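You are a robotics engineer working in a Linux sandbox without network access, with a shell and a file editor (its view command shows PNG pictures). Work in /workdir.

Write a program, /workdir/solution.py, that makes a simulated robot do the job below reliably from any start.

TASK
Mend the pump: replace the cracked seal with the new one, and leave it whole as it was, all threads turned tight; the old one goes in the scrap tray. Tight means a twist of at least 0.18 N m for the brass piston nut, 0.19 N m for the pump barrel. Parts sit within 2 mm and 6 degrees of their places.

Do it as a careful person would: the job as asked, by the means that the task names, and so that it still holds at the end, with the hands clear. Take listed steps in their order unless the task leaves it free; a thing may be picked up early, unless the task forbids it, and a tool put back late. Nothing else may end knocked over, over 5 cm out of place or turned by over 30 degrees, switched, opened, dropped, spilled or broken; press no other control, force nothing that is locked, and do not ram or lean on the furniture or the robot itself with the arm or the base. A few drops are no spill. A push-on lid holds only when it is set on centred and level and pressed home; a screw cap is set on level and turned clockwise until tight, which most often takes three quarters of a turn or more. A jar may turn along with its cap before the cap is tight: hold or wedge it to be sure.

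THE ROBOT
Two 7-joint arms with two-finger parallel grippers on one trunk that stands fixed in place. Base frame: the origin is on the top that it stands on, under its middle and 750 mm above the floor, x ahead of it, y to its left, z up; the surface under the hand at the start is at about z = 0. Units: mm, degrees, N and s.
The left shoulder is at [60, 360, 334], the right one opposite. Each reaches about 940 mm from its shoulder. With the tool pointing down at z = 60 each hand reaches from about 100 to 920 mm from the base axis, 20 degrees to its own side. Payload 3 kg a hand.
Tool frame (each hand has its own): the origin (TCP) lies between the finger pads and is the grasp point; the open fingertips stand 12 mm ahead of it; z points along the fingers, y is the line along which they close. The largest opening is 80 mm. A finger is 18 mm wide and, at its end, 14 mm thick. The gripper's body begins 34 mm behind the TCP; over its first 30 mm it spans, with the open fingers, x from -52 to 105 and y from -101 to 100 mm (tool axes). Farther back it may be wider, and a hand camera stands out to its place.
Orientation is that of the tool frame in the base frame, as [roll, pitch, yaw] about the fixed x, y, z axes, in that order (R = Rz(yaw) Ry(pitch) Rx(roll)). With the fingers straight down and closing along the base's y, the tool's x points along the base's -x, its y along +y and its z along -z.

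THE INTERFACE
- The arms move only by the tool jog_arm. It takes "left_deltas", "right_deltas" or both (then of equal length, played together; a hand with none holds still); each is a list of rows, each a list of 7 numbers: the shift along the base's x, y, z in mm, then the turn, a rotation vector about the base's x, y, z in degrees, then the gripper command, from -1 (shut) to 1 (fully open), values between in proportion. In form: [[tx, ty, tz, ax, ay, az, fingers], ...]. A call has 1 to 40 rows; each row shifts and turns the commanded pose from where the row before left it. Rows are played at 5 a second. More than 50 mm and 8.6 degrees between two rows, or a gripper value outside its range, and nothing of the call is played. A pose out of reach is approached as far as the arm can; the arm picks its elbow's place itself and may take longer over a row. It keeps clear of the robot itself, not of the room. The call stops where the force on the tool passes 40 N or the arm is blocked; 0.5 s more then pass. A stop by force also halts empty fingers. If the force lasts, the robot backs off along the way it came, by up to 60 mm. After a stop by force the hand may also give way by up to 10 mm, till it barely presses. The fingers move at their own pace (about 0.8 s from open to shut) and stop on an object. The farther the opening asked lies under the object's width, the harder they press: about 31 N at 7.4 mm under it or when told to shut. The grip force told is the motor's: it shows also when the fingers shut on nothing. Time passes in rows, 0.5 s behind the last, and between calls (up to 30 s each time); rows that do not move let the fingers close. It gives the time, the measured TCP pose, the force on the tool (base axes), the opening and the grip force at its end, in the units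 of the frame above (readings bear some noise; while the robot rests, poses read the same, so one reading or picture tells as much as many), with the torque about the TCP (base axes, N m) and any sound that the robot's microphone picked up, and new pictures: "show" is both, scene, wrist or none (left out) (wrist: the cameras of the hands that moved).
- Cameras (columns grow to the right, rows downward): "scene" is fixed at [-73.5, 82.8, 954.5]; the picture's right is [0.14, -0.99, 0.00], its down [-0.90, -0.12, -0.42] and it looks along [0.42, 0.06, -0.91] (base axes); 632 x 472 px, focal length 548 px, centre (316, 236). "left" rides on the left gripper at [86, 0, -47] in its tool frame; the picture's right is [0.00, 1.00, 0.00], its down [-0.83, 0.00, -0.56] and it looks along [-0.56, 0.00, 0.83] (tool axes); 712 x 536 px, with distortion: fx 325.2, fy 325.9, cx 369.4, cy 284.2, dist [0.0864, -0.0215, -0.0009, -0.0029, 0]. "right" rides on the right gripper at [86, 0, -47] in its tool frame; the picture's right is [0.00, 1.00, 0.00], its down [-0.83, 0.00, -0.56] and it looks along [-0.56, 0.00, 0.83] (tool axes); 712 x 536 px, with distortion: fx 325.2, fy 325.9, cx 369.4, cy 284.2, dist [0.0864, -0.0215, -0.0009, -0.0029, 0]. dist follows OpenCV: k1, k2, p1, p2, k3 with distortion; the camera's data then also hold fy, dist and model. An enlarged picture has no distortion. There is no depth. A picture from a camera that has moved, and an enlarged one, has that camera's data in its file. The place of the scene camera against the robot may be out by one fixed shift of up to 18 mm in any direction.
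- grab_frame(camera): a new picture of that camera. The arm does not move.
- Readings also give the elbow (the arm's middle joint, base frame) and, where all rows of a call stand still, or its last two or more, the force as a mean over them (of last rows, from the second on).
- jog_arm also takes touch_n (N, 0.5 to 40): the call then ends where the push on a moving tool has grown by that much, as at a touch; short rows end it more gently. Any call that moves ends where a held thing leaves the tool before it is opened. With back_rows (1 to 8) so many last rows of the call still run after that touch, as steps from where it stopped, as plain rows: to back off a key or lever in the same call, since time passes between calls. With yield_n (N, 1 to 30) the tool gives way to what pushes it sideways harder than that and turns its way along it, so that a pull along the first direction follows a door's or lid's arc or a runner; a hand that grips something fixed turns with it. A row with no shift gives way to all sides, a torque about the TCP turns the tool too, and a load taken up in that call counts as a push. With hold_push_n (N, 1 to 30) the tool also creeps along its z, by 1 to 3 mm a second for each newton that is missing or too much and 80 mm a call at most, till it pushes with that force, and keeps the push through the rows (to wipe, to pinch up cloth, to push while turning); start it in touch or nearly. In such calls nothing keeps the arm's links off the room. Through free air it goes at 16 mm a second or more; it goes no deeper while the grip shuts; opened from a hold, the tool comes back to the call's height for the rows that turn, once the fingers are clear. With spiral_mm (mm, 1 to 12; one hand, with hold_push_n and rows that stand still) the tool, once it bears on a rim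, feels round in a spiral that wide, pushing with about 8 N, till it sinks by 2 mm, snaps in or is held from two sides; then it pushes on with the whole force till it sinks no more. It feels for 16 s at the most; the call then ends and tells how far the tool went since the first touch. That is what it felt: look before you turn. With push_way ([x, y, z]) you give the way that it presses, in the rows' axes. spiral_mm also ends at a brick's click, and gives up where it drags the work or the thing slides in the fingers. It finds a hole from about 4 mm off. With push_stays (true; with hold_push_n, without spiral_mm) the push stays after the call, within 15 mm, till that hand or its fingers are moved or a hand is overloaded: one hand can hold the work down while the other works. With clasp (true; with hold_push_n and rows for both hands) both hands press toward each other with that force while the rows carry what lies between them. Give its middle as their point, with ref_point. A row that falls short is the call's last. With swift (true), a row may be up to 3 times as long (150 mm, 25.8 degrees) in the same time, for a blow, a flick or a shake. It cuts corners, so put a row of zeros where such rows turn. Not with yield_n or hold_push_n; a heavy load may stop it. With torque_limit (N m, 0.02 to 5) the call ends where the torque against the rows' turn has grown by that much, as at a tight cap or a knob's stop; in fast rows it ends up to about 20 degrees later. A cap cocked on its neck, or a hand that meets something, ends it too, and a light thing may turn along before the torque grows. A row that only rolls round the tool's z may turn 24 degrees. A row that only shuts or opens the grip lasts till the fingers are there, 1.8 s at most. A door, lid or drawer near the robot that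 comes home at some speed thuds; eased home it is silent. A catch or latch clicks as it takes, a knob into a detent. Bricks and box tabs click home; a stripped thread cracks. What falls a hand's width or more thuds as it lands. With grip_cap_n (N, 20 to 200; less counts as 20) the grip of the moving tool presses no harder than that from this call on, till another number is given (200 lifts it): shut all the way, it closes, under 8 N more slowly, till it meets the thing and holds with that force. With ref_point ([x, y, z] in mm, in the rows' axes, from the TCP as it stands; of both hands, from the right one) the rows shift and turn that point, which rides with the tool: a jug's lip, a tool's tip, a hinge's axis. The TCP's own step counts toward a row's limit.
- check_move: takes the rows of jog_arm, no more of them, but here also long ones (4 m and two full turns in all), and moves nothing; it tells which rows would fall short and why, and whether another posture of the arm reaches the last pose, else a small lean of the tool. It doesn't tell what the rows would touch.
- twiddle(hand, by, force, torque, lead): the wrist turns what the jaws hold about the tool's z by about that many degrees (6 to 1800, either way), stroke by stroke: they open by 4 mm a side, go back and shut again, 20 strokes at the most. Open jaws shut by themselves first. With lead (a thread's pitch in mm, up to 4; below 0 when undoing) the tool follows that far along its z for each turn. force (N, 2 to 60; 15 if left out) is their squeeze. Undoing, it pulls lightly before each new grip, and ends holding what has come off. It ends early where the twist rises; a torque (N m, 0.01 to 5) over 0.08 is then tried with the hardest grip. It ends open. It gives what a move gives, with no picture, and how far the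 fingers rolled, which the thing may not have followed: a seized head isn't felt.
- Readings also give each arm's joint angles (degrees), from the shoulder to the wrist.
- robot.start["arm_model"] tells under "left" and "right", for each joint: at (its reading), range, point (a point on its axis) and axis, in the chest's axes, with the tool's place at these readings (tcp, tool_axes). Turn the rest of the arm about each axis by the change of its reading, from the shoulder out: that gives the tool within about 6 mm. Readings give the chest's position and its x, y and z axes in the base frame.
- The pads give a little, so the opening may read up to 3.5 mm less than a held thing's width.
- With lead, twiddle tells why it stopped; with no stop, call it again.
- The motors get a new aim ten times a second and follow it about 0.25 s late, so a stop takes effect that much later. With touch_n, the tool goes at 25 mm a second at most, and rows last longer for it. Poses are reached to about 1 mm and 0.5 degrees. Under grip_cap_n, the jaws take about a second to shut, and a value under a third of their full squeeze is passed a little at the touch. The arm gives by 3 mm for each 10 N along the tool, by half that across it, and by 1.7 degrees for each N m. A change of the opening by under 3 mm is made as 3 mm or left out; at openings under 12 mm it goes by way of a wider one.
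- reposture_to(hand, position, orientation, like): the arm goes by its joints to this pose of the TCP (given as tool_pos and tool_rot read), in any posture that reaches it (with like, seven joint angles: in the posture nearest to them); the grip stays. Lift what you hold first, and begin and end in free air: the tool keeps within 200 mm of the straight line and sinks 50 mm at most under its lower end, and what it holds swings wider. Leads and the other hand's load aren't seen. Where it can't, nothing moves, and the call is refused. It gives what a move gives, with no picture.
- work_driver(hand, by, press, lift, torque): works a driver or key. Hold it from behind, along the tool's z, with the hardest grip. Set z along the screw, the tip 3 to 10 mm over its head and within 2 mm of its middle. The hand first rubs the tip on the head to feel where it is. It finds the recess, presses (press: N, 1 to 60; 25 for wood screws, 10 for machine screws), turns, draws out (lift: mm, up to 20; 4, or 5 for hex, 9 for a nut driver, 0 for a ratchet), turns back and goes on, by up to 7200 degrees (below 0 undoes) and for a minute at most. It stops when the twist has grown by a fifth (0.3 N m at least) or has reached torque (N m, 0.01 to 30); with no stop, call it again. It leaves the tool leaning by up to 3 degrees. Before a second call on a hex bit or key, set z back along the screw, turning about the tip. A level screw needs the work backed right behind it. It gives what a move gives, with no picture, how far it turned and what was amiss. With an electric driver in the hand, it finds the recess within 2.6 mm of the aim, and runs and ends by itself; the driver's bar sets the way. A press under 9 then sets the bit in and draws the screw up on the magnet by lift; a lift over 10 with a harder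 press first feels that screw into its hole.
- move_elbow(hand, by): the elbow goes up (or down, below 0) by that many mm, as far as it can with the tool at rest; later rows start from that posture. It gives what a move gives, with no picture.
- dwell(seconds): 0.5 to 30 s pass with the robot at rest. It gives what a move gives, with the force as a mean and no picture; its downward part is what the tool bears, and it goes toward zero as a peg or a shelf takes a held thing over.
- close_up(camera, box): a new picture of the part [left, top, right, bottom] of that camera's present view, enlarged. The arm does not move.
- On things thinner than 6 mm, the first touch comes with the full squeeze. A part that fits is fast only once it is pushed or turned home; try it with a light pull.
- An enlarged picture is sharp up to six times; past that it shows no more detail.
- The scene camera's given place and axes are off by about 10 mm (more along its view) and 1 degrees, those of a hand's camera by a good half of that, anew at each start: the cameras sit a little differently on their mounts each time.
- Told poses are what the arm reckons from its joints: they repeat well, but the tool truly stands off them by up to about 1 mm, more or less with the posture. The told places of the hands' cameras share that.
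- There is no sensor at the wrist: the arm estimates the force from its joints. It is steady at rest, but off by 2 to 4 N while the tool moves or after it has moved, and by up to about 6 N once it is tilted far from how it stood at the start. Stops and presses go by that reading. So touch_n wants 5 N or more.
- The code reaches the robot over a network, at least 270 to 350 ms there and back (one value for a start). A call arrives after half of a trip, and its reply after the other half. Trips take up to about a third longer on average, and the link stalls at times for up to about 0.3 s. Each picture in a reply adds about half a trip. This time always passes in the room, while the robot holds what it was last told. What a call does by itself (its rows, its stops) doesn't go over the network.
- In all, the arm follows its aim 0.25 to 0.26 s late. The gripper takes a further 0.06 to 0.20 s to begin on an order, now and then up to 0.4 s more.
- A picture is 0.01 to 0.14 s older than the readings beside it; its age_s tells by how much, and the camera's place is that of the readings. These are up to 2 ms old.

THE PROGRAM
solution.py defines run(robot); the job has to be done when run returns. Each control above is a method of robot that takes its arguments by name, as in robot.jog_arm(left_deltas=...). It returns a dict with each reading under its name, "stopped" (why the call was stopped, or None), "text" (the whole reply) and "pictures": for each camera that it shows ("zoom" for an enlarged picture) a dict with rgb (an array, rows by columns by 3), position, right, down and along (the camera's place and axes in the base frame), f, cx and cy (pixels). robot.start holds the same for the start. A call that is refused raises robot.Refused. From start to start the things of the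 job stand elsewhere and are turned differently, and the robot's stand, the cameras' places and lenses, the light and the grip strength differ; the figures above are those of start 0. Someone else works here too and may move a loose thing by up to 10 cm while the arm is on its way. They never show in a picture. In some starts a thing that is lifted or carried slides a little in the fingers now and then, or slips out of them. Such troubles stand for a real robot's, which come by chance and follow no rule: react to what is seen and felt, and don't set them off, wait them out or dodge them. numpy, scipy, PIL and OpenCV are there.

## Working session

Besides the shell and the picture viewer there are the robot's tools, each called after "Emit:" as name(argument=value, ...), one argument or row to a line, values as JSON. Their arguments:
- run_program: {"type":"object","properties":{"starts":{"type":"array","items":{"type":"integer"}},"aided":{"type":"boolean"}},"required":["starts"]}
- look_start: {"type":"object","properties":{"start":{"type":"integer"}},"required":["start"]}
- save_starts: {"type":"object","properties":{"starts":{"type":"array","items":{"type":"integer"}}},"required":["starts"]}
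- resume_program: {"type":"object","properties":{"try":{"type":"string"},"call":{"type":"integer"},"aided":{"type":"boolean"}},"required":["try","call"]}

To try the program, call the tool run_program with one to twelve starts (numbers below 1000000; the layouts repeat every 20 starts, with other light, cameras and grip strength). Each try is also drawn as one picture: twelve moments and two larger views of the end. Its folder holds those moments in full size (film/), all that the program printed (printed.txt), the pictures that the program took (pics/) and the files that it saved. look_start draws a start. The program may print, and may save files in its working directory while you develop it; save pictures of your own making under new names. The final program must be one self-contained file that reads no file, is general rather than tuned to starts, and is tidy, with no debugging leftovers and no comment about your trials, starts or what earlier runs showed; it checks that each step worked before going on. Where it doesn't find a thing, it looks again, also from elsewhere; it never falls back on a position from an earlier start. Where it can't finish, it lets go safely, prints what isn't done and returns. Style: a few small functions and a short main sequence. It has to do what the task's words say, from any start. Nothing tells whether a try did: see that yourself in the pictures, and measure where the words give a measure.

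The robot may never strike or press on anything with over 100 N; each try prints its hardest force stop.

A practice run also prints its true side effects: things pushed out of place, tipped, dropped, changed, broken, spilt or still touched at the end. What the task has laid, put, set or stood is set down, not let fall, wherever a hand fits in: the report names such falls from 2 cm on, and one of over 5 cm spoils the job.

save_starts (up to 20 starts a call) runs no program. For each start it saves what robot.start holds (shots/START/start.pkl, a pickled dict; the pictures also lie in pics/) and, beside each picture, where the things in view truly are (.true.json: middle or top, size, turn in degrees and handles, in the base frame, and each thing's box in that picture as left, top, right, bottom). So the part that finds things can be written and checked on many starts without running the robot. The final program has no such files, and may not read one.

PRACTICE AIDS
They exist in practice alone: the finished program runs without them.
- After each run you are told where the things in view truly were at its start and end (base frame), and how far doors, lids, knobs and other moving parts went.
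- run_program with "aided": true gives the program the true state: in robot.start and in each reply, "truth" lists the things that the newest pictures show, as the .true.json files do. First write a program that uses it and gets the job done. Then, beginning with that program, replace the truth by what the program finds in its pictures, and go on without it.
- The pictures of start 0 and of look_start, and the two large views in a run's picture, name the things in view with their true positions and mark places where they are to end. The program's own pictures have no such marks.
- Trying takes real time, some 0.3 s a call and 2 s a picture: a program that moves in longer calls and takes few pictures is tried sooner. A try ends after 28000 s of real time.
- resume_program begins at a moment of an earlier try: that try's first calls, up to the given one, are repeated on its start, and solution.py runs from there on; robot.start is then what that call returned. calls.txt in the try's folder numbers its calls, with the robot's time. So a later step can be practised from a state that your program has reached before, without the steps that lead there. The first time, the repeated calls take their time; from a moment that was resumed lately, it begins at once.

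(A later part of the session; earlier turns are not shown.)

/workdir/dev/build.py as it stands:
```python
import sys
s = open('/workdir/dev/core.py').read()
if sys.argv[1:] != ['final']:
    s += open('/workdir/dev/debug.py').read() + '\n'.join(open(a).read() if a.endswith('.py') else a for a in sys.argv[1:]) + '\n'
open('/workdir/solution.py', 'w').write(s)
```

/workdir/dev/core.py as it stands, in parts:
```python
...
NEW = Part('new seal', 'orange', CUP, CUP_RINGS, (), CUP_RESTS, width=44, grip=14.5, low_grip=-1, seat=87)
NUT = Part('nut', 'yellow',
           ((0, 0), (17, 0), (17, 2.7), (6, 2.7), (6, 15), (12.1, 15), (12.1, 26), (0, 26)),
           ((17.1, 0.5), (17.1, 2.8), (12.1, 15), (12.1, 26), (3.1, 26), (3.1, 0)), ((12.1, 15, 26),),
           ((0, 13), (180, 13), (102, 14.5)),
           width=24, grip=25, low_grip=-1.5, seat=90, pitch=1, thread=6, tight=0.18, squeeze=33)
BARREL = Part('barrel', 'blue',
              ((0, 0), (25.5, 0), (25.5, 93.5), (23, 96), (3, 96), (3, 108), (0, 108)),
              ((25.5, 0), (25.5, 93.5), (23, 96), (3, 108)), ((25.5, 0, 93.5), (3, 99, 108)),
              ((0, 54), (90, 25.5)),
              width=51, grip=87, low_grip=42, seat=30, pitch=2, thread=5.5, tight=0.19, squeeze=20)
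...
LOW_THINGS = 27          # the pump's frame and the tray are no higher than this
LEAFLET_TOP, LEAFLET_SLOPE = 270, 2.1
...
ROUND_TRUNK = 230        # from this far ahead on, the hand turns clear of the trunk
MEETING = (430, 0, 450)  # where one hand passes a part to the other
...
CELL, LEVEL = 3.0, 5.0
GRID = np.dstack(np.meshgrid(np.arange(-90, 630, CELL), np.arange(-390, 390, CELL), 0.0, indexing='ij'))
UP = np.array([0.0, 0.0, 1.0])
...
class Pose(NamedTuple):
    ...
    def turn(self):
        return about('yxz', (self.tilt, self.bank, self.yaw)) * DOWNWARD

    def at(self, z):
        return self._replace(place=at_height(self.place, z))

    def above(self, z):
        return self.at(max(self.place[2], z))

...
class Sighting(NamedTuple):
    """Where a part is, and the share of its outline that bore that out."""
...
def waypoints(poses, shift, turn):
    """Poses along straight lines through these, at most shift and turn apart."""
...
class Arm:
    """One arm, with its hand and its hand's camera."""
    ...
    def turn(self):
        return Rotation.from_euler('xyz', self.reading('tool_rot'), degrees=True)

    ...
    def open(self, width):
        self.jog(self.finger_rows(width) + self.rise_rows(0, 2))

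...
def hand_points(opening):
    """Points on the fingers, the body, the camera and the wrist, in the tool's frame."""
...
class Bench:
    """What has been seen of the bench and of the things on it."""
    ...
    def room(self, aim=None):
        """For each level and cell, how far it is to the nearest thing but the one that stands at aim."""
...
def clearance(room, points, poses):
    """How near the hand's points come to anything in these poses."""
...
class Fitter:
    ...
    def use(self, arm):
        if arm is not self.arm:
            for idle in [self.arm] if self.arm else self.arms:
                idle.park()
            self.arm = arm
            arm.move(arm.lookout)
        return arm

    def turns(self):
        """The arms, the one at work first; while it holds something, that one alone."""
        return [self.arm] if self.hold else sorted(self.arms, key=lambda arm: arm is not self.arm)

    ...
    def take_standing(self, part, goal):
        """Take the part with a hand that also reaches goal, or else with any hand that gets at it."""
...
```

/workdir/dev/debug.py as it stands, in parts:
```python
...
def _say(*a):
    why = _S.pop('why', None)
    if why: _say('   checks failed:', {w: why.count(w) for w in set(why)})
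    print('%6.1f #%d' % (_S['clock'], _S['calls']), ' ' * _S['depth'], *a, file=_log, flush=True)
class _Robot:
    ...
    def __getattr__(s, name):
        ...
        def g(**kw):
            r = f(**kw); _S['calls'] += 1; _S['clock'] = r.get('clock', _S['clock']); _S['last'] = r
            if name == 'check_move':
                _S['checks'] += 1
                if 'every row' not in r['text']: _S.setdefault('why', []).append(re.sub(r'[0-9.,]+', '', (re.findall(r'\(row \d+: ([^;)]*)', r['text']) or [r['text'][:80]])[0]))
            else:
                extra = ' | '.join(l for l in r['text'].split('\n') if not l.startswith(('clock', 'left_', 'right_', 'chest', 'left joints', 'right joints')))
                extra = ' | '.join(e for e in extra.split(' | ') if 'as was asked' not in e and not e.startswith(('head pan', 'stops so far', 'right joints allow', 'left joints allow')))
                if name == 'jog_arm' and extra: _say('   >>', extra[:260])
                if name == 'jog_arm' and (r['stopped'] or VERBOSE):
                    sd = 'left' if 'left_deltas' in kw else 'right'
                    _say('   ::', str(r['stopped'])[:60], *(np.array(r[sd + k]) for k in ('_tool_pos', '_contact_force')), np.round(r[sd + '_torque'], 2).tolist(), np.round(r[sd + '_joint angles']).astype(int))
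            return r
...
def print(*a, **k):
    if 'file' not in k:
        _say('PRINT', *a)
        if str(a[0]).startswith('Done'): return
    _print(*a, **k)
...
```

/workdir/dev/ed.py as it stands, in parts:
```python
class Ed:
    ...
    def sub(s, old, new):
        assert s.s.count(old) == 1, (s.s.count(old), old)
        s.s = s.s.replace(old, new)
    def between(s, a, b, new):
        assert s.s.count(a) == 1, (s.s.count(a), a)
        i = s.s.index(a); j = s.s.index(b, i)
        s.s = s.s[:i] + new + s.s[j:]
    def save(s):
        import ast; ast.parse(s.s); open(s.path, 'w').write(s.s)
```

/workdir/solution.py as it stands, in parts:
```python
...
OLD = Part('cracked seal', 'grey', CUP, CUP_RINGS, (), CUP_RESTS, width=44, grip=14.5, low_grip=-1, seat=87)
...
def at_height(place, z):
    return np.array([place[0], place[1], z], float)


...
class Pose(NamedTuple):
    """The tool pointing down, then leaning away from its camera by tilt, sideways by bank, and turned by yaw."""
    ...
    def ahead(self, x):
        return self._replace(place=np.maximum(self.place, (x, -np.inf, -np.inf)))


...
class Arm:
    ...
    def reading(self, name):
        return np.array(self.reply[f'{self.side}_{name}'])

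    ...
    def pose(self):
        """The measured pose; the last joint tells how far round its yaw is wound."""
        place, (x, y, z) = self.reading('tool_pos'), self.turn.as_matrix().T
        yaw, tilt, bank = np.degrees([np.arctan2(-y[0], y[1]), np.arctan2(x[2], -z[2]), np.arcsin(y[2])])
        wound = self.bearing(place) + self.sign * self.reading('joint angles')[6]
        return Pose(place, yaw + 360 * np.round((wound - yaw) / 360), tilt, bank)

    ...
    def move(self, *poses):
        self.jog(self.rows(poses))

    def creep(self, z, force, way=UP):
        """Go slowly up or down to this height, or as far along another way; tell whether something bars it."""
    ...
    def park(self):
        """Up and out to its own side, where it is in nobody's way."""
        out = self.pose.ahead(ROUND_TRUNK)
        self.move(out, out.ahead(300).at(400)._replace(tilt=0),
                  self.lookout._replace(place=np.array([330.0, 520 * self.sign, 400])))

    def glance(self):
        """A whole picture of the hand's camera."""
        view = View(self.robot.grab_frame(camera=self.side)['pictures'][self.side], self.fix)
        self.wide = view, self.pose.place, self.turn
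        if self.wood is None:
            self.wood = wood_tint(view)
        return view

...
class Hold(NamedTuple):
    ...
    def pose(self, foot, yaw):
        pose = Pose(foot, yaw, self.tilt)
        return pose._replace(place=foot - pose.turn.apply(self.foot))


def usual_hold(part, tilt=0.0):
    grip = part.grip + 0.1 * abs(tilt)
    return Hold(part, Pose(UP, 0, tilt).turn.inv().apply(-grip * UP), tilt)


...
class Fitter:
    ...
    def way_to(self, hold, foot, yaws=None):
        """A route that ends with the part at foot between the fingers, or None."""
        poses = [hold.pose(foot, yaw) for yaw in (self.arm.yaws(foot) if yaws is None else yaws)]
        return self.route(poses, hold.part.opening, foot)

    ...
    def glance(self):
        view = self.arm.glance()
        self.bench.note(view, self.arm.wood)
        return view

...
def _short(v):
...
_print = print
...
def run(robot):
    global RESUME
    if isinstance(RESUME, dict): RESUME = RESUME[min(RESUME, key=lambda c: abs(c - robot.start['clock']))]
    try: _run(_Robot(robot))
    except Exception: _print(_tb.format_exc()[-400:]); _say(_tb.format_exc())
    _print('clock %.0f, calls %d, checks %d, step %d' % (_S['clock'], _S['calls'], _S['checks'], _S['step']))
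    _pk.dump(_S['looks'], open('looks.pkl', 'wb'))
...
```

View /workdir/runs/030_start102/film.png

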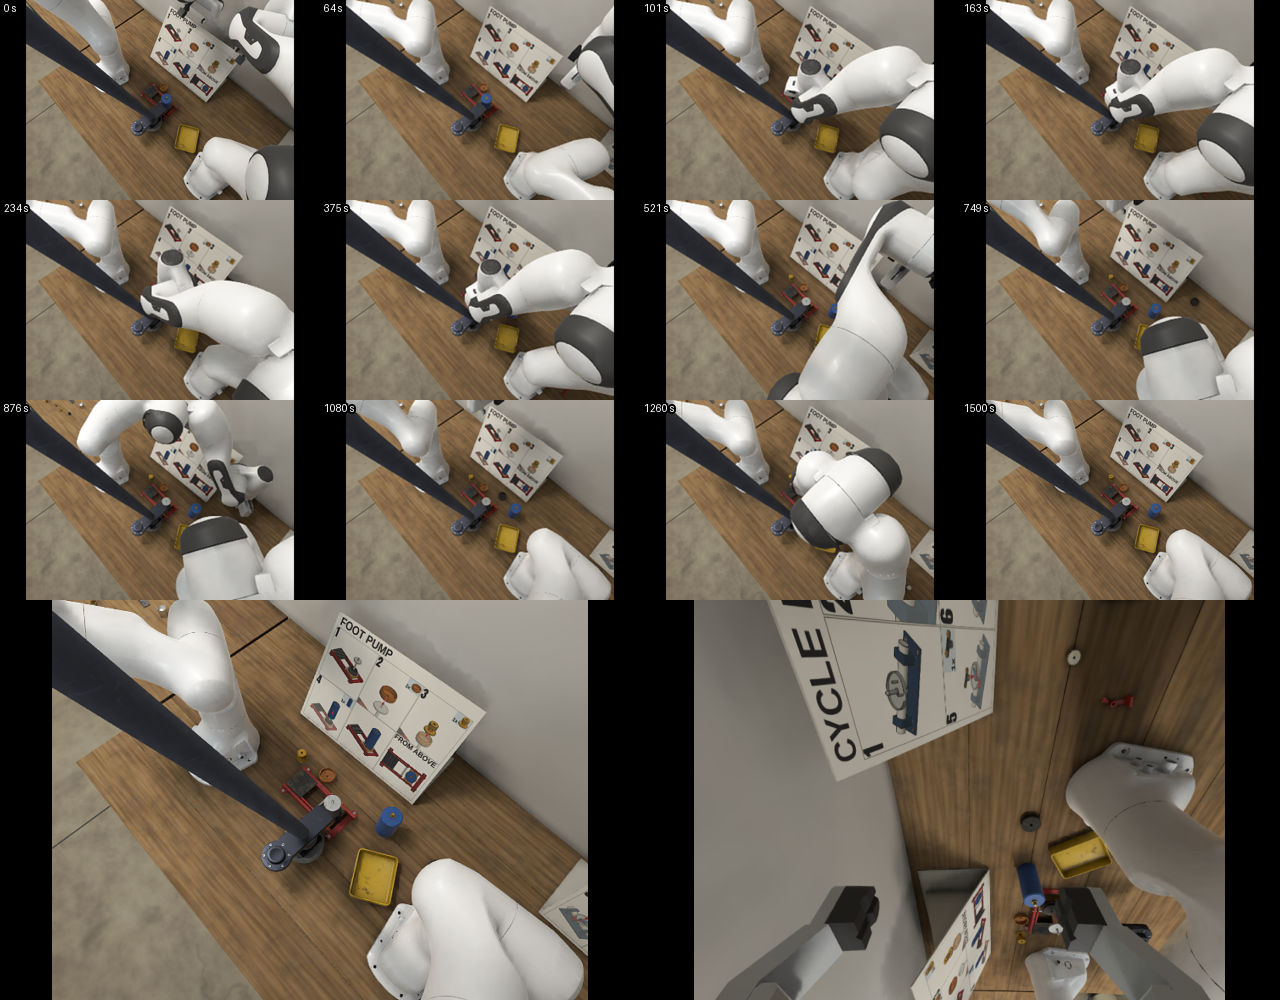

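```bash
cd /workdir && cat > tmp/wall.py <<'E'
import pickle, glob, numpy as np, sys
sys.path.insert(0,'dev')
from core import *
seen=set()
for d in sorted(glob.glob('runs/0[123]*_start*'), reverse=True):
    s=int(d.split('start')[1])
    if s%20 in seen: continue
    try: st=pickle.load(open(d+'/state2.pkl','rb'))
    except Exception as e: continue
    seen.add(s%20)
    b=st['bare']; X=GRID[...,0]; Y=GRID[...,1]
    out=[]
    for y in (-350,-280,280,350):
        col=np.abs(Y[0]-y).argmin(); xs=X[b[:,col],col]
        out.append(int(xs.max()) if len(xs) else None)
    try:
        r=pickle.load(open('shots/%d/start.pkl'%(s%20),'rb')); ps=(r['left_tool_pos'], r['right_tool_pos'])
    except Exception as e: ps=None
    print(s%20, st['pump'][:2].round(), out, st['main'], st['tray'].mean(0)[:2].round(), ps)
E
python3 tmp/wall.py | sort -n
```

```text
0 [305. 160.] [576, 624, 450, 462] right [372. -66.] ([502.8, 455.7, 301.3], [481.6, -56.4, 386.3])
1 [356. 110.] [621, 624, 624, 543] right [382. -96.] ([454.6, 289.4, 317.6], [592.2, -111.6, 364.8])
2 [105.   9.] [417, 492, 258, 273] right [  61. -182.] ([392.6, 122.4, 321.7], [431.5, -221.6, 349.1])
3 [355. 110.] [543, 624, 468, 465] right [247. -41.] ([523.5, 315.5, 302.7], [635.6, -114.3, 372.3])
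4 [355. 110.] [555, 624, 624, 498] right [270. -95.] ([509.1, 348.3, 362.2], [650.3, -202.4, 386.8])
5 [255. 110.] [600, 624, 435, 435] right [326. -33.] ([392.4, 385.3, 397.1], [569.9, -11.3, 396.2])
6 [254. -40.] [558, 624, 624, 531] left [ 184. -238.] ([560.7, 106.5, 323.8], [488.4, -405.5, 359.6])
7 [355. 110.] [537, 624, 525, 528] right [426. -15.] ([465.5, 368.6, 322.2], [543.9, -68.9, 307.3])
8 [355. 110.] [579, 624, 525, 525] right [ 399. -100.] ([512.4, 397.4, 301.0], [612.7, -130.7, 344.3])
9 [205.  60.] [576, 591, 393, 411] right [ 156. -136.] ([450.3, 179.9, 377.2], [451.7, -177.6, 308.1])
10 [305.  60.] [600, 624, 492, 486] right [ 329. -154.] ([540.7, 225.8, 343.3], [604.7, -234.8, 381.0])
11 [205.  10.] [501, 591, 591, 609] right [ 303. -137.] ([468.4, 127.2, 395.8], [480.8, -286.3, 299.1])
12 [155. 110.] [543, 543, 336, 339] right [199. -47.] ([492.9, 485.9, 298.8], [484.9, 18.9, 337.8])
13 [255.  60.] [567, 624, 309, 306] right [ 366. -138.] ([588.7, 327.7, 329.1], [543.9, -174.0, 361.9])
14 [154. -40.] [372, 339, 540, 456] left [ 225. -226.] ([484.7, -28.6, 330.4], [435.5, -507.8, 349.3])
15 [355. 110.] [624, 624, 618, 591] right [407. -35.] ([458.7, 347.4, 315.6], [671.3, -144.2, 398.9])
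16 [155.  60.] [537, 543, 303, 309] right [ 156. -171.] ([438.7, 208.0, 304.9], [465.4, -136.7, 322.3])
17 [355. 110.] [618, 624, 531, 561] right [ 377. -128.] ([609.0, 283.4, 323.0], [595.9, -178.7, 298.5])
18 [355. 110.] [567, 624, 624, 567] right [402. -98.] ([529.9, 361.8, 373.8], [581.7, -122.6, 304.8])
19 [355. 110.] [537, 624, 537, 591] right [300. -50.] ([456.2, 331.2, 331.7], [644.8, -137.7, 393.7])
```

```bash
cd /workdir && cat > tmp/hook_park.py <<'E'
def HOOK(f, n):
    if n != 3: return
    L, R = f.arms
    def st(a, tag): _print(tag, a.side, a.pose.place.round(), 'elbow', a.reading('elbow').round(), 'q', a.reading('joint angles').round().astype(int))
    st(R, 'now'); st(L, 'now')
    tray = f.bench.tray.mean(0)
    for tilt in (20, 35, 45):
        _print('right tray tilt', tilt, _short(f.way_to(usual_hold(OLD, tilt), tray)))
    R.park(); st(R, 'parked')
    R.reply = R.robot.move_elbow(hand='right', by=300); _print(R.reply['text'][:200].replace('\n', ' | ')); st(R, 'elbow up')
    f.arm = L; L.move(L.lookout); st(L, 'lookout')
    _print('left tray', _short(f.way_to(usual_hold(OLD), tray)), 'pump', _short(f.way_to(usual_hold(OLD), at_height(L.pump, 87))))
    L.reply = L.robot.move_elbow(hand='left', by=300); st(L, 'elbow up')
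    _print('left tray', _short(f.way_to(usual_hold(OLD), tray)), 'pump', _short(f.way_to(usual_hold(OLD), at_height(L.pump, 87))))
    L.park(); st(L, 'parked')
    f.arm = R; R.move(R.lookout); st(R, 'lookout')
    R.move(Pose(np.array([370., -250, 450]), 90))
    _print('wall', R.creep(520, 6, np.array([1., 0, 0])), R.pose.place, R.reading('contact_force'))
    R.move(R.lookout)
    raise SystemExit
E
python3 dev/build.py "RESUME=('030_start102',3)" tmp/hook_park.py; sed -i 's/except Exception: _print(_tb/except BaseException: _print(_tb/' solution.py
```

```text
(no output)
```

Emit:
resume_program(
  try="030_start102",
  call=264,
  aided=true,
)

```text
start 102: the program ran to its end; ended at 486 s after 187 calls; force stops 0; side effects: none; picture: runs/031_start102/film.png
truly, at the start (base frame, mm): new seal middle [175.0, 97.0, 7.0], turned -91.0 degrees; pump barrel middle [105.0, 10.0, 84.0], turned -90.0 degrees; scrap tray top [65.0, -180.0, 4.0], turned -149.0 degrees; pump leaflet middle [367.0, 96.0, 133.0], turned -87.0 degrees
truly, at the end (base frame, mm): new seal middle [175.0, 97.0, 7.0], turned -91.0 degrees; brass piston nut middle [166.0, 190.0, 13.0], turned -7.0 degrees; pump barrel middle [182.0, -114.0, 54.0], turned -104.0 degrees; cracked seal middle [105.0, 10.0, 94.0], turned -90.0 degrees; scrap tray top [65.0, -180.0, 4.0], turned -149.0 degrees; pump leaflet middle [370.0, 95.0, 133.0], turned -87.0 degrees
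now right [165. 188.  43.] elbow [ 166. -145.  556.] q [  57   33   20  123  -24   27 -142]
now left [331. 520. 399.] elbow [-119.  598.  470.] q [ 42 -76 -44 144 -44 102 -73]
right tray tilt 20 None
right tray tilt 35 None
right tray tilt 45 None
parked right [ 330. -518.  401.] elbow [-111. -326.  610.] q [ -16  -46  -11  148   -8   77 -112]
clock: 417.9 | left_tool_pos: [330.6, 520.1, 399.1] | left_tool_rot: [179.9, -0.3, 90.3] | left_contact_force: [-0.8, 0.1, 0.7] | left_torque: [0.02, -0.02, 0.03] | left_width: 79.9 | left_finger_force: 0.0 | left_
elbow up right [ 330. -518.  401.] elbow [-111. -326.  610.] q [ -16  -46  -11  148   -8   77 -112]
lookout left [290. 200. 400.] elbow [-23. 563. 576.] q [ 61 -56 -19 152 -16  83 -38]
left tray None pump way3 to Pose([105.4   9.8 101.5] -112 0)
elbow up left [290. 200. 400.] elbow [-87. 499. 590.] q [ 42 -53  -5 152  -4  80 -51]
left tray None pump way3 to Pose([105.4   9.8 101.5] -112 0)
parked left [330. 520. 400.] elbow [-144.  506.  543.] q [ 24 -61 -38 146 -33  89 -87]
lookout right [ 290. -200.  400.] elbow [-171. -326.  562.] q [  0 -59  25 151  21  85 -78]
wall True [ 399.6 -249.8  450.5] [ 0.1 -0.1 -0.7]
t recent call last):
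  File "solution.py", line 1332, in run
    try: _run(_Robot(robot))
         ~~~~^^^^^^^^^^^^^^^
  File "solution.py", line 1221, in run
    fitter.attempt(*steps[0][1:])
    ~~~~~~~~~~~~~~^^^^^^^^^^^^^^^
  File "solution.py", line 1316, in _attempt2
    if HOOK: HOOK(self, n)
             ~~~~^^^^^^^^^
  File "solution.py", line 1357, in HOOK
    raise SystemExit
SystemExit

clock 486, calls 187, checks 176, step 3
```

```bash
cd /workdir && grep "checks failed" runs/031_start102/log.txt | cut -c1-220; ls runs/030_start102/pics | head -8; ls runs/030_start102/pics | wc -l; ls runs/031_start102/pics | head; diff <(sed -n '/^def hand_points/,/^class Bench/p' runs/017_start22/solution.py) <(sed -n '/^def hand_points/,/^class Bench/p' dev/core.py);  grep -n -A22 "def route" runs/017_start22/solution.py; grep -n -A6 "def yaws" runs/017_start22/solution.py;  grep -n -A6 "def reaches" runs/017_start22/solution.py
```

```text
   0.0 #40     checks failed: {'joint   at its end ( is at the shoulder': 32, "the arm would meet the robot's body": 8}
 420.4 #107     checks failed: {"the arm would meet the robot's body": 4, 'the arm would meet the other arm': 60}
 420.4 #111     checks failed: {"the arm would meet the robot's body": 3}
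 446.4 #176     checks failed: {'the arm would meet the other arm': 64}
 446.4 #180     checks failed: {"the arm would meet the robot's body": 3}
000_left.json
000_left.png
000_right.json
000_right.png
000_scene.json
000_scene.png
005_left.json
005_left.png
102
2c2
<     """Points on the fingers, the body and the camera, in the tool's frame."""
---
>     """Points on the fingers, the body, the camera and the wrist, in the tool's frame."""
5c5
<     points += [(x, y, z) for half, z in ((19, -34), (33, -62))
---
>     points += [(x, y, z) for half, z in ((19, -34), (33, -62), (28, -95))
8a9,11
>     circle = np.exp(1j * np.radians(range(0, 360, 30)))
>     points += [(c.real, c.imag, z) for c, z in product(55 * circle, (-100, -140))]
>     points += [(x + c.real, y, c.imag - 210) for c, x, y in product(55 * circle, (-88, 88), (-45, 0, 45))]
572:    def route(self, poses, opening, aim=None):
573-        """The roomiest way up, across and down to one of the poses that the working arm can go, or None."""
574-        arm, room, points = self.arm, self.bench.room(aim), hand_points(opening)
575-        up, options = self.over(arm.pose), []
576-        for pose in poses:
577-            over = self.over(pose)
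578-            ways = [[up, over, pose]]
579-            if min(up.place[0], over.place[0]) < ROUND_TRUNK:
580-                ways.append([up, up.ahead(ROUND_TRUNK), over.ahead(ROUND_TRUNK), over, pose])
581-            for way in ways:
582-                gap = clearance(room, points, waypoints(way, 30, 30))
583-                if gap > 2:
584-                    options.append((0.02 * abs(pose.yaw - up.yaw) + len(way) - min(gap, 25), way))
585-        options.sort(key=lambda option: option[0])
586-        return next((way for _, way in options if arm.reaches(way)), None)
587-
588-    def way_to(self, hold, foot, yaws=None):
589-        """A route that ends with the part at foot between the fingers, or None."""
590-        return self.route([hold.pose(foot, yaw) for yaw in yaws or self.arm.yaws(foot)], hold.part.width + GAP, foot)
591-
592-    def free_spot(self, hold, arms):
593-        spots = self.bench.free_spots(hold.part, arms, [arm.shoulder for arm in self.arms])
594-        for _, spot in zip(range(8), spots):
338:    def yaws(self, place):
339-        """The yaws that the wrist takes with ease over this place."""
340-        return self.bearing(place) - 55 * self.sign + np.linspace(-130, 130, 21)
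341-
342-    def near(self, place, z):
343-        """The nearest place at height z that isn't cramped against the shoulder."""
344-        outward = at_height(place - self.shoulder, 0)
396:    def reaches(self, poses):
397-        rows = np.array(self.rows(poses, 200, 45)).tolist()
398-        return 'every row is in reach' in self.robot.check_move(**{f'{self.side}_deltas': rows})['text']
399-
400-    def park(self):
401-        """Up and out to its own side, where it is in nobody's way."""
402-        out = self.pose.ahead(ROUND_TRUNK)ls: cannot access 'runs/031_start102/pics': No such file or directory
```

```bash
cd /workdir && cat > tmp/t102.py <<'E'
import pickle, sys, numpy as np
sys.path.insert(0,'dev')
from core import *
np.set_printoptions(suppress=True, precision=1)
P={p.name:p for p in (OLD,NEW,NUT,BARREL)}
for run in ('030_start102','017_start22'):
    d=pickle.load(open(f'runs/{run}/state3.pkl','rb'))
    b=Bench(); b.bare,b.pump,b.tray=d['bare'],d['pump'],d['tray']; b.parts={P[n]:Sighting(*s) for n,s in d['parts'].items()}
    print({p.name:s.foot for p,s in b.parts.items()})
    foot=b.tray.mean(0); room=b.room(foot); h=usual_hold(OLD)
    print([(int(y), round(float(clearance(room, hand_points(OLD.opening), waypoints([h.pose(foot,y).at(150),h.pose(foot,y)],30,30))))) for y in -145+np.linspace(-130,130,21)])
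E
python3 tmp/t102.py; cat runs/030_start102/pics/005_left.json | head -c 600; ls runs/030_start102/pics | grep true | head -3
```

```text
{'cracked seal': array([105.1,   9.4,  87. ]), 'new seal': array([173.3,  96.4,   0. ]), 'barrel': array([ 183., -114.,    0.]), 'nut': array([165., 189.,   0.])}
[(-275, 8), (-262, 8), (-249, 6), (-236, 7), (-223, 6), (-210, 10), (-197, 7), (-184, 3), (-171, 0), (-158, 0), (-145, 0), (-132, 0), (-119, 0), (-106, 4), (-93, 10), (-80, 8), (-67, 7), (-54, 4), (-41, 6), (-28, 8), (-15, 7)]
{'cracked seal': array([105.3,   9.9,  87. ]), 'new seal': array([175.3,  94.8,   0. ]), 'barrel': array([ 396., -228.,    0.]), 'nut': array([210., -27.,   0.])}
[(-275, 11), (-262, 8), (-249, 8), (-236, 8), (-223, 7), (-210, 8), (-197, 8), (-184, 3), (-171, 0), (-158, 0), (-145, 0), (-132, 0), (-119, 0), (-106, 4), (-93, 10), (-80, 8), (-67, 7), (-54, 7), (-41, 7), (-28, 10), (-15, 7)]
{"position": [290.1, 285.5, 448.0], "right": [1.0, -0.0003, -0.0015], "down": [0.0006, -0.8283, 0.5602], "along": [-0.0013, -0.5602, -0.8283], "f": 325.2, "cx": 369.4, "cy": 284.2, "fy": 325.9, "dist": [0.0864, -0.0215, -0.0009, -0.0029, 0], "model": "radial", "age_s": 0.016}
```

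```bash
cd /workdir && cat > tmp/hook_park.py <<'E'
def HOOK(f, n):
    if n != 3: return
    L, R = f.arms
    def st(a, tag): _print(tag, a.side, a.pose.place.round(), 'elbow', a.reading('elbow').round(), 'q', a.reading('joint angles').round().astype(int))
    tray = f.bench.tray.mean(0)
    R.move(R.pose.at(150)); R.park()
    f.arm = L; L.move(L.lookout)
    def test():
        out = []
        for t in ((0, 0, 0), (0, -25, 0), (0, -50, 0)):
            ok = []
            for yaw in (-262, -210, -106, -93, -67, -28):
                p = usual_hold(OLD).pose(tray + t, yaw)
                rows = np.array(L.rows([p.ahead(230).at(250), p.at(150), p], 200, 45)).tolist()
                r = L.robot.check_move(left_deltas=rows)['text']
                if 'every row is in reach' in r: ok.append(yaw)
                elif yaw == -93 and t[1] == 0: _print(r[:300])
            out.append(ok)
        _print('   ', out)
    st(R, 'park'); test()
    for place, yaw in (((330, -640, 400), 90), ((300, -760, 400), 60), ((200, -800, 400), 30)):
        R.move(Pose(np.array(place, float), yaw)); st(R, 'park'); test()
        R.glance()
    raise SystemExit
E
python3 dev/build.py "RESUME=('030_start102',3)" tmp/hook_park.py; sed -i 's/except Exception: _print(_tb.format_exc()\[-400:\]);/except BaseException:/' solution.py
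```

```text
(no output)
```

Emit:
resume_program(
  try="030_start102",
  call=264,
  aided=true,
)

```text
start 102: the program ran to its end; ended at 437 s after 81 calls; force stops 0; side effects: none; picture: runs/032_start102/film.png
truly, at the start (base frame, mm): new seal middle [175.0, 97.0, 7.0], turned -91.0 degrees; pump barrel middle [105.0, 10.0, 84.0], turned -90.0 degrees; scrap tray top [65.0, -180.0, 4.0], turned -149.0 degrees; pump leaflet middle [367.0, 96.0, 133.0], turned -87.0 degrees
truly, at the end (base frame, mm): new seal middle [175.0, 97.0, 7.0], turned -91.0 degrees; brass piston nut middle [166.0, 190.0, 13.0], turned -7.0 degrees; pump barrel middle [182.0, -114.0, 54.0], turned -104.0 degrees; cracked seal middle [105.0, 10.0, 94.0], turned -90.0 degrees; scrap tray top [65.0, -180.0, 4.0], turned -149.0 degrees; pump leaflet middle [367.0, 96.0, 133.0], turned -87.0 degrees; bell leaflet middle [389.0, -720.0, 133.0], turned -90.0 degrees; cream gear wheel middle [175.0, -585.0, 5.0], turned -90.0 degrees
park right [ 331. -518.  400.] elbow [-113. -329.  609.] q [ -16  -47  -12  149   -8   77 -112]
left hand would fall short: row 4, 5 (row 4: the arm would meet the other arm; short by 83.0 mm and 0.0 degrees; another posture of the arm reaches the last pose)
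    [[], [], []]
park right [ 330. -640.  400.] elbow [ -54. -357.  640.] q [ -18  -33  -23  138  -13   74 -125]
left hand would fall short: row 4, 5 (row 4: the arm would meet the other arm; short by 87.0 mm and 0.0 degrees; another posture of the arm reaches the last pose)
    [[], [], []]
park right [ 299. -760.  400.] elbow [   7. -382.  656.] q [ -25  -20  -30  126  -10   71 -110]
left hand would fall short: row 4, 5 (row 4: the arm would meet the other arm; short by 93.0 mm and 0.0 degrees; another posture of the arm reaches the last pose)
    [[], [], []]
park right [ 200. -800.  400.] elbow [  -8. -369.  653.] q [-34 -21 -34 127 -12  71 -92]
left hand would fall short: row 4, 5 (row 4: the arm would meet the other arm; short by 93.0 mm and 0.0 degrees; another posture of the arm reaches the last pose)
    [[], [], []]
clock 430, calls 81, checks 72, step 3
```

```bash
cd /workdir && cat > tmp/probe.py <<'E'
def run(robot):
    np.set_printoptions(suppress=True, precision=1)
    L, R = Arm(robot, 'left'), Arm(robot, 'right')
    L.fingers = L.reading('width') / 40 - 1
    def st(a, tag): print(tag, a.side, a.pose.place.round(), 'elbow', a.reading('elbow').round(), 'q', a.reading('joint angles').round().astype(int))
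    st(L, ''); st(R, '')
    def test():
        for tray in ((62.9, -181.6, 4), (61.4, -181.9, 4), (62, -170, 4), (62, -195, 4), (75, -182, 4)):
            out = []
            for yaw in (-262, -93, -80):
                p = usual_hold(OLD).pose(np.array(tray), yaw)
                for way in ([p.at(400), p], [p.ahead(230).at(250), p.at(150), p]):
                    r = robot.check_move(left_deltas=np.array(L.rows(way, 200, 45)).tolist())['text']
                    out.append('ok' if 'every row is in reach' in r else r.split('would meet')[-1].replace('short by', '')[4:25])
            print(tray, out)
    test()
    L.reply = robot.move_elbow(hand='left', by=300); st(L, 'up'); test()
    L.reply = robot.move_elbow(hand='left', by=-60); st(L, 'down'); test()
E
cat dev/core.py tmp/probe.py > solution.py; grep -n "jog_arm" runs/017_start22/calls.txt | sed -n '/^25[0-9]/p' | head
```

```text
254:254 393.2 s jog_arm
255:255 396.3 s jog_arm
```

Emit:
resume_program(
  try="017_start22",
  call=257,
)

```text
start 22: the program ran to its end; ended at 429 s after 92 calls; force stops 0; side effects: none; picture: runs/033_start22/film.png
truly, at the start (base frame, mm): new seal middle [175.0, 97.0, 7.0], turned -91.0 degrees; pump barrel middle [105.0, 10.0, 84.0], turned -90.0 degrees; scrap tray top [65.0, -180.0, 4.0], turned -149.0 degrees; pump leaflet middle [367.0, 96.0, 133.0], turned -87.0 degrees
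truly, at the end (base frame, mm): new seal middle [175.0, 97.0, 7.0], turned -91.0 degrees; brass piston nut middle [210.0, -27.0, 13.0], turned 162.0 degrees; pump barrel middle [395.0, -228.0, 54.0], turned 19.0 degrees; cracked seal middle [105.0, 10.0, 94.0], turned -90.0 degrees; scrap tray top [65.0, -180.0, 4.0], turned -149.0 degrees; pump leaflet middle [367.0, 96.0, 133.0], turned -87.0 degrees; bell leaflet middle [389.0, -720.0, 133.0], turned -90.0 degrees; cream gear wheel middle [175.0, -585.0, 5.0], turned -90.0 degrees
 left [289. 202. 399.] elbow [ 15. 593. 559.] q [ 70 -60 -25 152 -22  86 -31]
 right [ 330. -520.  400.] elbow [-143. -513.  538.] q [ 25 -62 -39 146 -34  90 -85]
(62.9, -181.6, 4) [' other arm;  136.0 mm', " robot's body;  85.0 ", ' other arm;  109.0 mm', 'ok', 'ok', 'ok']
(61.4, -181.9, 4) [' other arm;  137.0 mm', " robot's body;  88.0 ", ' other arm;  113.0 mm', 'ok', 'ok', 'ok']
(62, -170, 4) [' other arm;  130.0 mm', " robot's body;  85.0 ", 'ok', 'ok', 'ok', 'ok']
(62, -195, 4) [' other arm;  143.0 mm', ' other arm;  72.0 mm ', ' other arm;  134.0 mm', ' other arm;  11.0 mm ', ' other arm;  127.0 mm', ' other arm;  11.0 mm ']
(75, -182, 4) [' other arm;  122.0 mm', " robot's body;  85.0 ", 'ok', 'ok', 'ok', 'ok']
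up left [289. 202. 399.] elbow [-58. 534. 584.] q [ 51 -54 -12 152 -10  81 -44]
(62.9, -181.6, 4) [' other arm;  137.0 mm', " robot's body;  85.0 ", ' other arm;  110.0 mm', 'ok', 'ok', 'ok']
(61.4, -181.9, 4) [' other arm;  139.0 mm', " robot's body;  85.0 ", ' other arm;  113.0 mm', 'ok', 'ok', 'ok']
(62, -170, 4) [' other arm;  131.0 mm', " robot's body;  85.0 ", 'ok', 'ok', 'ok', 'ok']
(62, -195, 4) [' other arm;  143.0 mm', ' other arm;  69.0 mm ', ' other arm;  136.0 mm', ' other arm;  12.0 mm ', ' other arm;  128.0 mm', ' other arm;  12.0 mm ']
(75, -182, 4) [' other arm;  122.0 mm', " robot's body;  85.0 ", 'ok', 'ok', 'ok', 'ok']
down left [290. 201. 399.] elbow [ 73. 622. 529.] q [ 83 -66 -33 151 -30  91 -22]
(62.9, -181.6, 4) [' other arm;  137.0 mm', " robot's body;  85.0 ", ' other arm;  110.0 mm', 'ok', 'ok', 'ok']
(61.4, -181.9, 4) [' other arm;  139.0 mm', " robot's body;  85.0 ", ' other arm;  113.0 mm', 'ok', 'ok', 'ok']
(62, -170, 4) [' other arm;  131.0 mm', " robot's body;  85.0 ", 'ok', 'ok', 'ok', 'ok']
(62, -195, 4) [' other arm;  143.0 mm', " robot's body;  72.0 ", ' other arm;  136.0 mm', " robot's body;  12.0 ", ' other arm;  127.0 mm', " robot's body;  11.0 "]
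(75, -182, 4) [' other arm;  122.0 mm', " robot's body;  85.0 ", 'ok', 'ok', 'ok', 'ok']
```

```bash
cd /workdir && cat dev/ed.py | head -30; cat > tmp/wall2.py <<'E'
import pickle, glob, numpy as np, sys
sys.path.insert(0,'dev')
from core import *
out={}
for d in sorted(glob.glob('runs/0[123]*_start*')):
    s=int(d.split('start')[1])
    try: st=pickle.load(open(d+'/state1.pkl','rb'))
    except Exception as e: continue
    if st['bare'].shape!=GRID.shape[:2]: continue
    out.setdefault(int(round(st['pump'][0]/5)*5),[]).append(int(GRID[st['bare']][:,0].max()))
for k in sorted(out): print(k, sorted(out[k]))
E
python3 tmp/wall2.py
```

```text
class Ed:
    def __init__(s, path='/workdir/dev/core.py'): s.path = path; s.s = open(path).read()
    def sub(s, old, new):
        assert s.s.count(old) == 1, (s.s.count(old), old)
        s.s = s.s.replace(old, new)
    def between(s, a, b, new):
        assert s.s.count(a) == 1, (s.s.count(a), a)
        i = s.s.index(a); j = s.s.index(b, i)
        s.s = s.s[:i] + new + s.s[j:]
    def save(s):
        import ast; ast.parse(s.s); open(s.path, 'w').write(s.s)
105 [492, 492, 495, 495]
155 [543, 543, 543, 543, 546, 546, 546, 546, 546, 546, 549, 549, 600]
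205 [597, 600, 600, 606, 609, 609, 609, 618]
255 [624, 624, 624, 624, 624, 624, 624, 624, 624, 624, 624]
305 [624, 624, 624, 624]
355 [624, 624, 624, 624, 624, 624, 624, 624, 624, 624, 624, 624, 624, 624]
```

```bash
cd /workdir && cat > tmp/wall2.py <<'E'
import pickle, glob, numpy as np, sys
sys.path.insert(0,'dev')
from core import *
for d in sorted(glob.glob('runs/0[123]*_start*')):
    try: st=pickle.load(open(d+'/state1.pkl','rb'))
    except Exception as e: continue
    if st['bare'].shape!=GRID.shape[:2] or st['pump'][0]>230: continue
    n=st['bare'].sum(1); x=GRID[:,0,0]-st['pump'][0]
    print(d[5:], [int(x[n>k].max()) for k in (0,10,20,30,45)], n[(x>370)&(x<450)][::2])
E
python3 tmp/wall2.py
```

```text
014_start14 [388, 385, 385, 385, 385] [112 113 111   5   0   0   0   0   0   0   0   0   0   0]
014_start2 [389, 386, 386, 386, 386] [116 117 117   6   0   0   0   0   0   0   0   0   0   0]
015_start22 [386, 386, 386, 386, 386] [113 113 112   0   0   0   0   0   0   0   0   0   0   0]
015_start34 [394, 391, 385, 385, 385] [115 116 116  18   2   0   0   0   0   0   0   0   0   0]
016_start29 [395, 389, 389, 386, 386] [115 117 120  22   1   0   0   0   0]
016_start31 [403, 388, 388, 388, 385] [92 88 76 33  6  3  0  0  0]
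016_start32 [393, 390, 387, 387, 387] [175 174 174  11   0   0   0   0   0   0   0   0   0]
016_start34 [391, 391, 385, 385, 385] [115 116 114  14   0   0   0   0   0   0   0   0   0   0]
016_start36 [391, 391, 388, 388, 385] [105 132 135  32   0   0   0   0   0   0   0   0   0   0]
017_start22 [389, 386, 386, 386, 386] [112 113 113   1   0   0   0   0   0   0   0   0   0   0]
017_start29 [392, 389, 389, 389, 386] [115 118 122  32   0   0   0   0   0]
017_start31 [400, 385, 385, 385, 385] [94 84 72  7  6  2  0  0  0]
017_start32 [390, 390, 387, 387, 387] [178 177 175  12   0   0   0   0   0   0   0   0   0]
017_start34 [391, 391, 385, 385, 385] [115 116 115  13   0   0   0   0   0   0   0   0   0   0]
017_start36 [391, 391, 388, 388, 385] [104 133 134  31   0   0   0   0   0   0   0   0   0   0]
018_start51 [404, 386, 386, 386, 383] [98 96 78  1  5  5  0  0  0]
018_start56 [390, 390, 390, 390, 390] [115 131 128  91   0   0   0   0   0   0   0   0   0]
018_start71 [403, 388, 388, 388, 385] [91 90 83 33  6  5  0  0  0]
018_start76 [388, 388, 388, 388, 388] [111 133 135 103   0   0   0   0   0   0   0   0   0   0]
030_start102 [386, 386, 386, 386, 386] [110 115 111   0   0   0   0   0   0   0   0   0   0   0]
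030_start109 [394, 391, 391, 388, 388] [119 116 113  84   2   0   0   0   0]
030_start111 [413, 386, 386, 386, 386] [86 86 80  9  9  9  5  1  0]
030_start112 [445, 388, 388, 388, 388] [176 176 170 135   0   0   0   0   0   0   0   3   3   0]
030_start114 [388, 385, 385, 385, 385] [117 118 118   8   0   0   0   0   0   0   0   0   0   0]
030_start116 [388, 388, 388, 388, 388] [106 127 126 105   0   0   0   0   0   0   0   0   0   0]
```

```bash
cd /workdir && cp dev/core.py dev/core_v5.py && cat > tmp/e1.py <<'E'
import sys; sys.path.insert(0,'dev')
from ed import Ed
e=Ed()
e.sub('''MEETING = (430, 0, 450)  # where one hand passes a part to the other
''','''MEETING = (430, 0, 450)  # where one hand passes a part to the other, if the wall leaves room
ELBOW_OUT = (35, -70, -42, 145, -40, 97, -78)   # the joints of a parked arm
''')
e.between('''    def park(self):''','''    def glance(self):
        """A whole''','''    def park(self):
        """Up and out to its own side, with the elbow swung outward, where it is in nobody's way."""
        up = self.pose.above(170)
        out = up.ahead(ROUND_TRUNK)
        self.move(up, out, out.ahead(300).at(400)._replace(tilt=0),
                  self.lookout._replace(place=np.array([330.0, 520 * self.sign, 400])))
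        joints = self.reading('joint angles')
        for like in np.linspace(joints, ELBOW_OUT, int(np.abs(joints - ELBOW_OUT).max() / 20) + 1)[1:]:
            with suppress(self.robot.Refused):
                self.reply = self.robot.reposture_to(hand=self.side, position=self.reading('tool_pos').tolist(),
                                                     orientation=self.reading('tool_rot').tolist(), like=like.tolist())

''')
e.sub('''from dataclasses import dataclass
''','''from contextlib import suppress
from dataclasses import dataclass
''')
e.sub('''    def on_pump(self, part):
''','''    @property
    def wall(self):
        """How far ahead the bench is seen to go."""
        return GRID[self.bare.sum(1) > 20, 0, 0].max() + 2 * CELL

    def on_pump(self, part):
''')
e.sub('''        return np.clip(LEAFLET_SLOPE * CELL * leaflet.cumsum(0), LOW_THINGS * low, LEAFLET_TOP)
''','''        heights = np.clip(LEAFLET_SLOPE * CELL * leaflet.cumsum(0), LOW_THINGS * low, LEAFLET_TOP)
        return np.where(GRID[..., 0] < self.wall, heights, np.inf)
''')
e.sub('(60, 100 * arm.sign, 40)', '(20, 100 * arm.sign, 40)')
e.sub('''        offer = Pose(UP, giver.lookout.yaw, 90 - angle, bank)
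        offer = offer._replace(place=MEETING - offer.turn.apply(foot))
''','''        meeting = np.minimum(MEETING, (self.bench.wall - 125, np.inf, np.inf))
        offer = Pose(UP, giver.lookout.yaw, 90 - angle, bank)
        offer = offer._replace(place=meeting - offer.turn.apply(foot))
''')
e.sub('Pose(MEETING + (grip + 50) * way','Pose(meeting + (grip + 50) * way')
e.sub('''                self.take_standing(part, goal)
''','''                self.take_standing(part, goal, any_way_up)
''')
e.between('''    def take_standing(''','''            for arm, tilt in product(self.turns(), tilts):''','''    def take_standing(self, part, goal, may_tilt):
        """Take the part with a hand that also reaches goal, or else with any hand that gets at it."""
        self.use(self.main)
        slants = (20, 35, 45)
        for tilts, goals in (((0,), [goal]), (slants * may_tilt, [goal]), ((0,), []), (slants, [])):
''')
e.save()
E
python3 tmp/e1.py && grep -n "MEETING" dev/core.py && cat >> dev/debug.py <<'E'
_park = Arm.park
def _park2(self):
    _park(self); _say('parked', self.side, self.pose.place, self.reading('joint angles').round().astype(int), self.reading('elbow'))
Arm.park = _park2
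E
sed -i "s/if name == 'jog_arm' and extra: _say/if name == 'reposture_to': _say('   reposture', np.round(r[kw['hand'] + '_joint angles']).astype(int), r[kw['hand'] + '_tool_pos'], extra[:200])\n                if name == 'jog_arm' and extra: _say/" dev/debug.py; python3 dev/build.py "RESUME=('030_start102',3)" "STOP_AFTER=True"
```

```text
81:MEETING = (430, 0, 450)  # where one hand passes a part to the other, if the wall leaves room
1040:        meeting = np.minimum(MEETING, (self.bench.wall - 125, np.inf, np.inf))
```

Emit:
resume_program(
  try="030_start102",
  call=264,
  aided=true,
)

```text
start 102: the program ran to its end; ended at 483 s after 96 calls; force stops 0; side effects: none; picture: runs/034_start102/film.png
truly, at the start (base frame, mm): new seal middle [175.0, 97.0, 7.0], turned -91.0 degrees; pump barrel middle [105.0, 10.0, 84.0], turned -90.0 degrees; scrap tray top [65.0, -180.0, 4.0], turned -149.0 degrees; pump leaflet middle [367.0, 96.0, 133.0], turned -87.0 degrees
truly, at the end (base frame, mm): new seal middle [175.0, 97.0, 7.0], turned -91.0 degrees; brass piston nut middle [166.0, 190.0, 13.0], turned -7.0 degrees; pump barrel middle [182.0, -114.0, 54.0], turned -104.0 degrees; cracked seal middle [63.0, -187.0, 11.0], turned -71.0 degrees; scrap tray top [65.0, -180.0, 4.0], turned -149.0 degrees; bell leaflet middle [389.0, -720.0, 133.0], turned -90.0 degrees; cream gear wheel middle [175.0, -585.0, 5.0], turned -90.0 degrees
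clock 483, calls 96, checks 65, step 7
```

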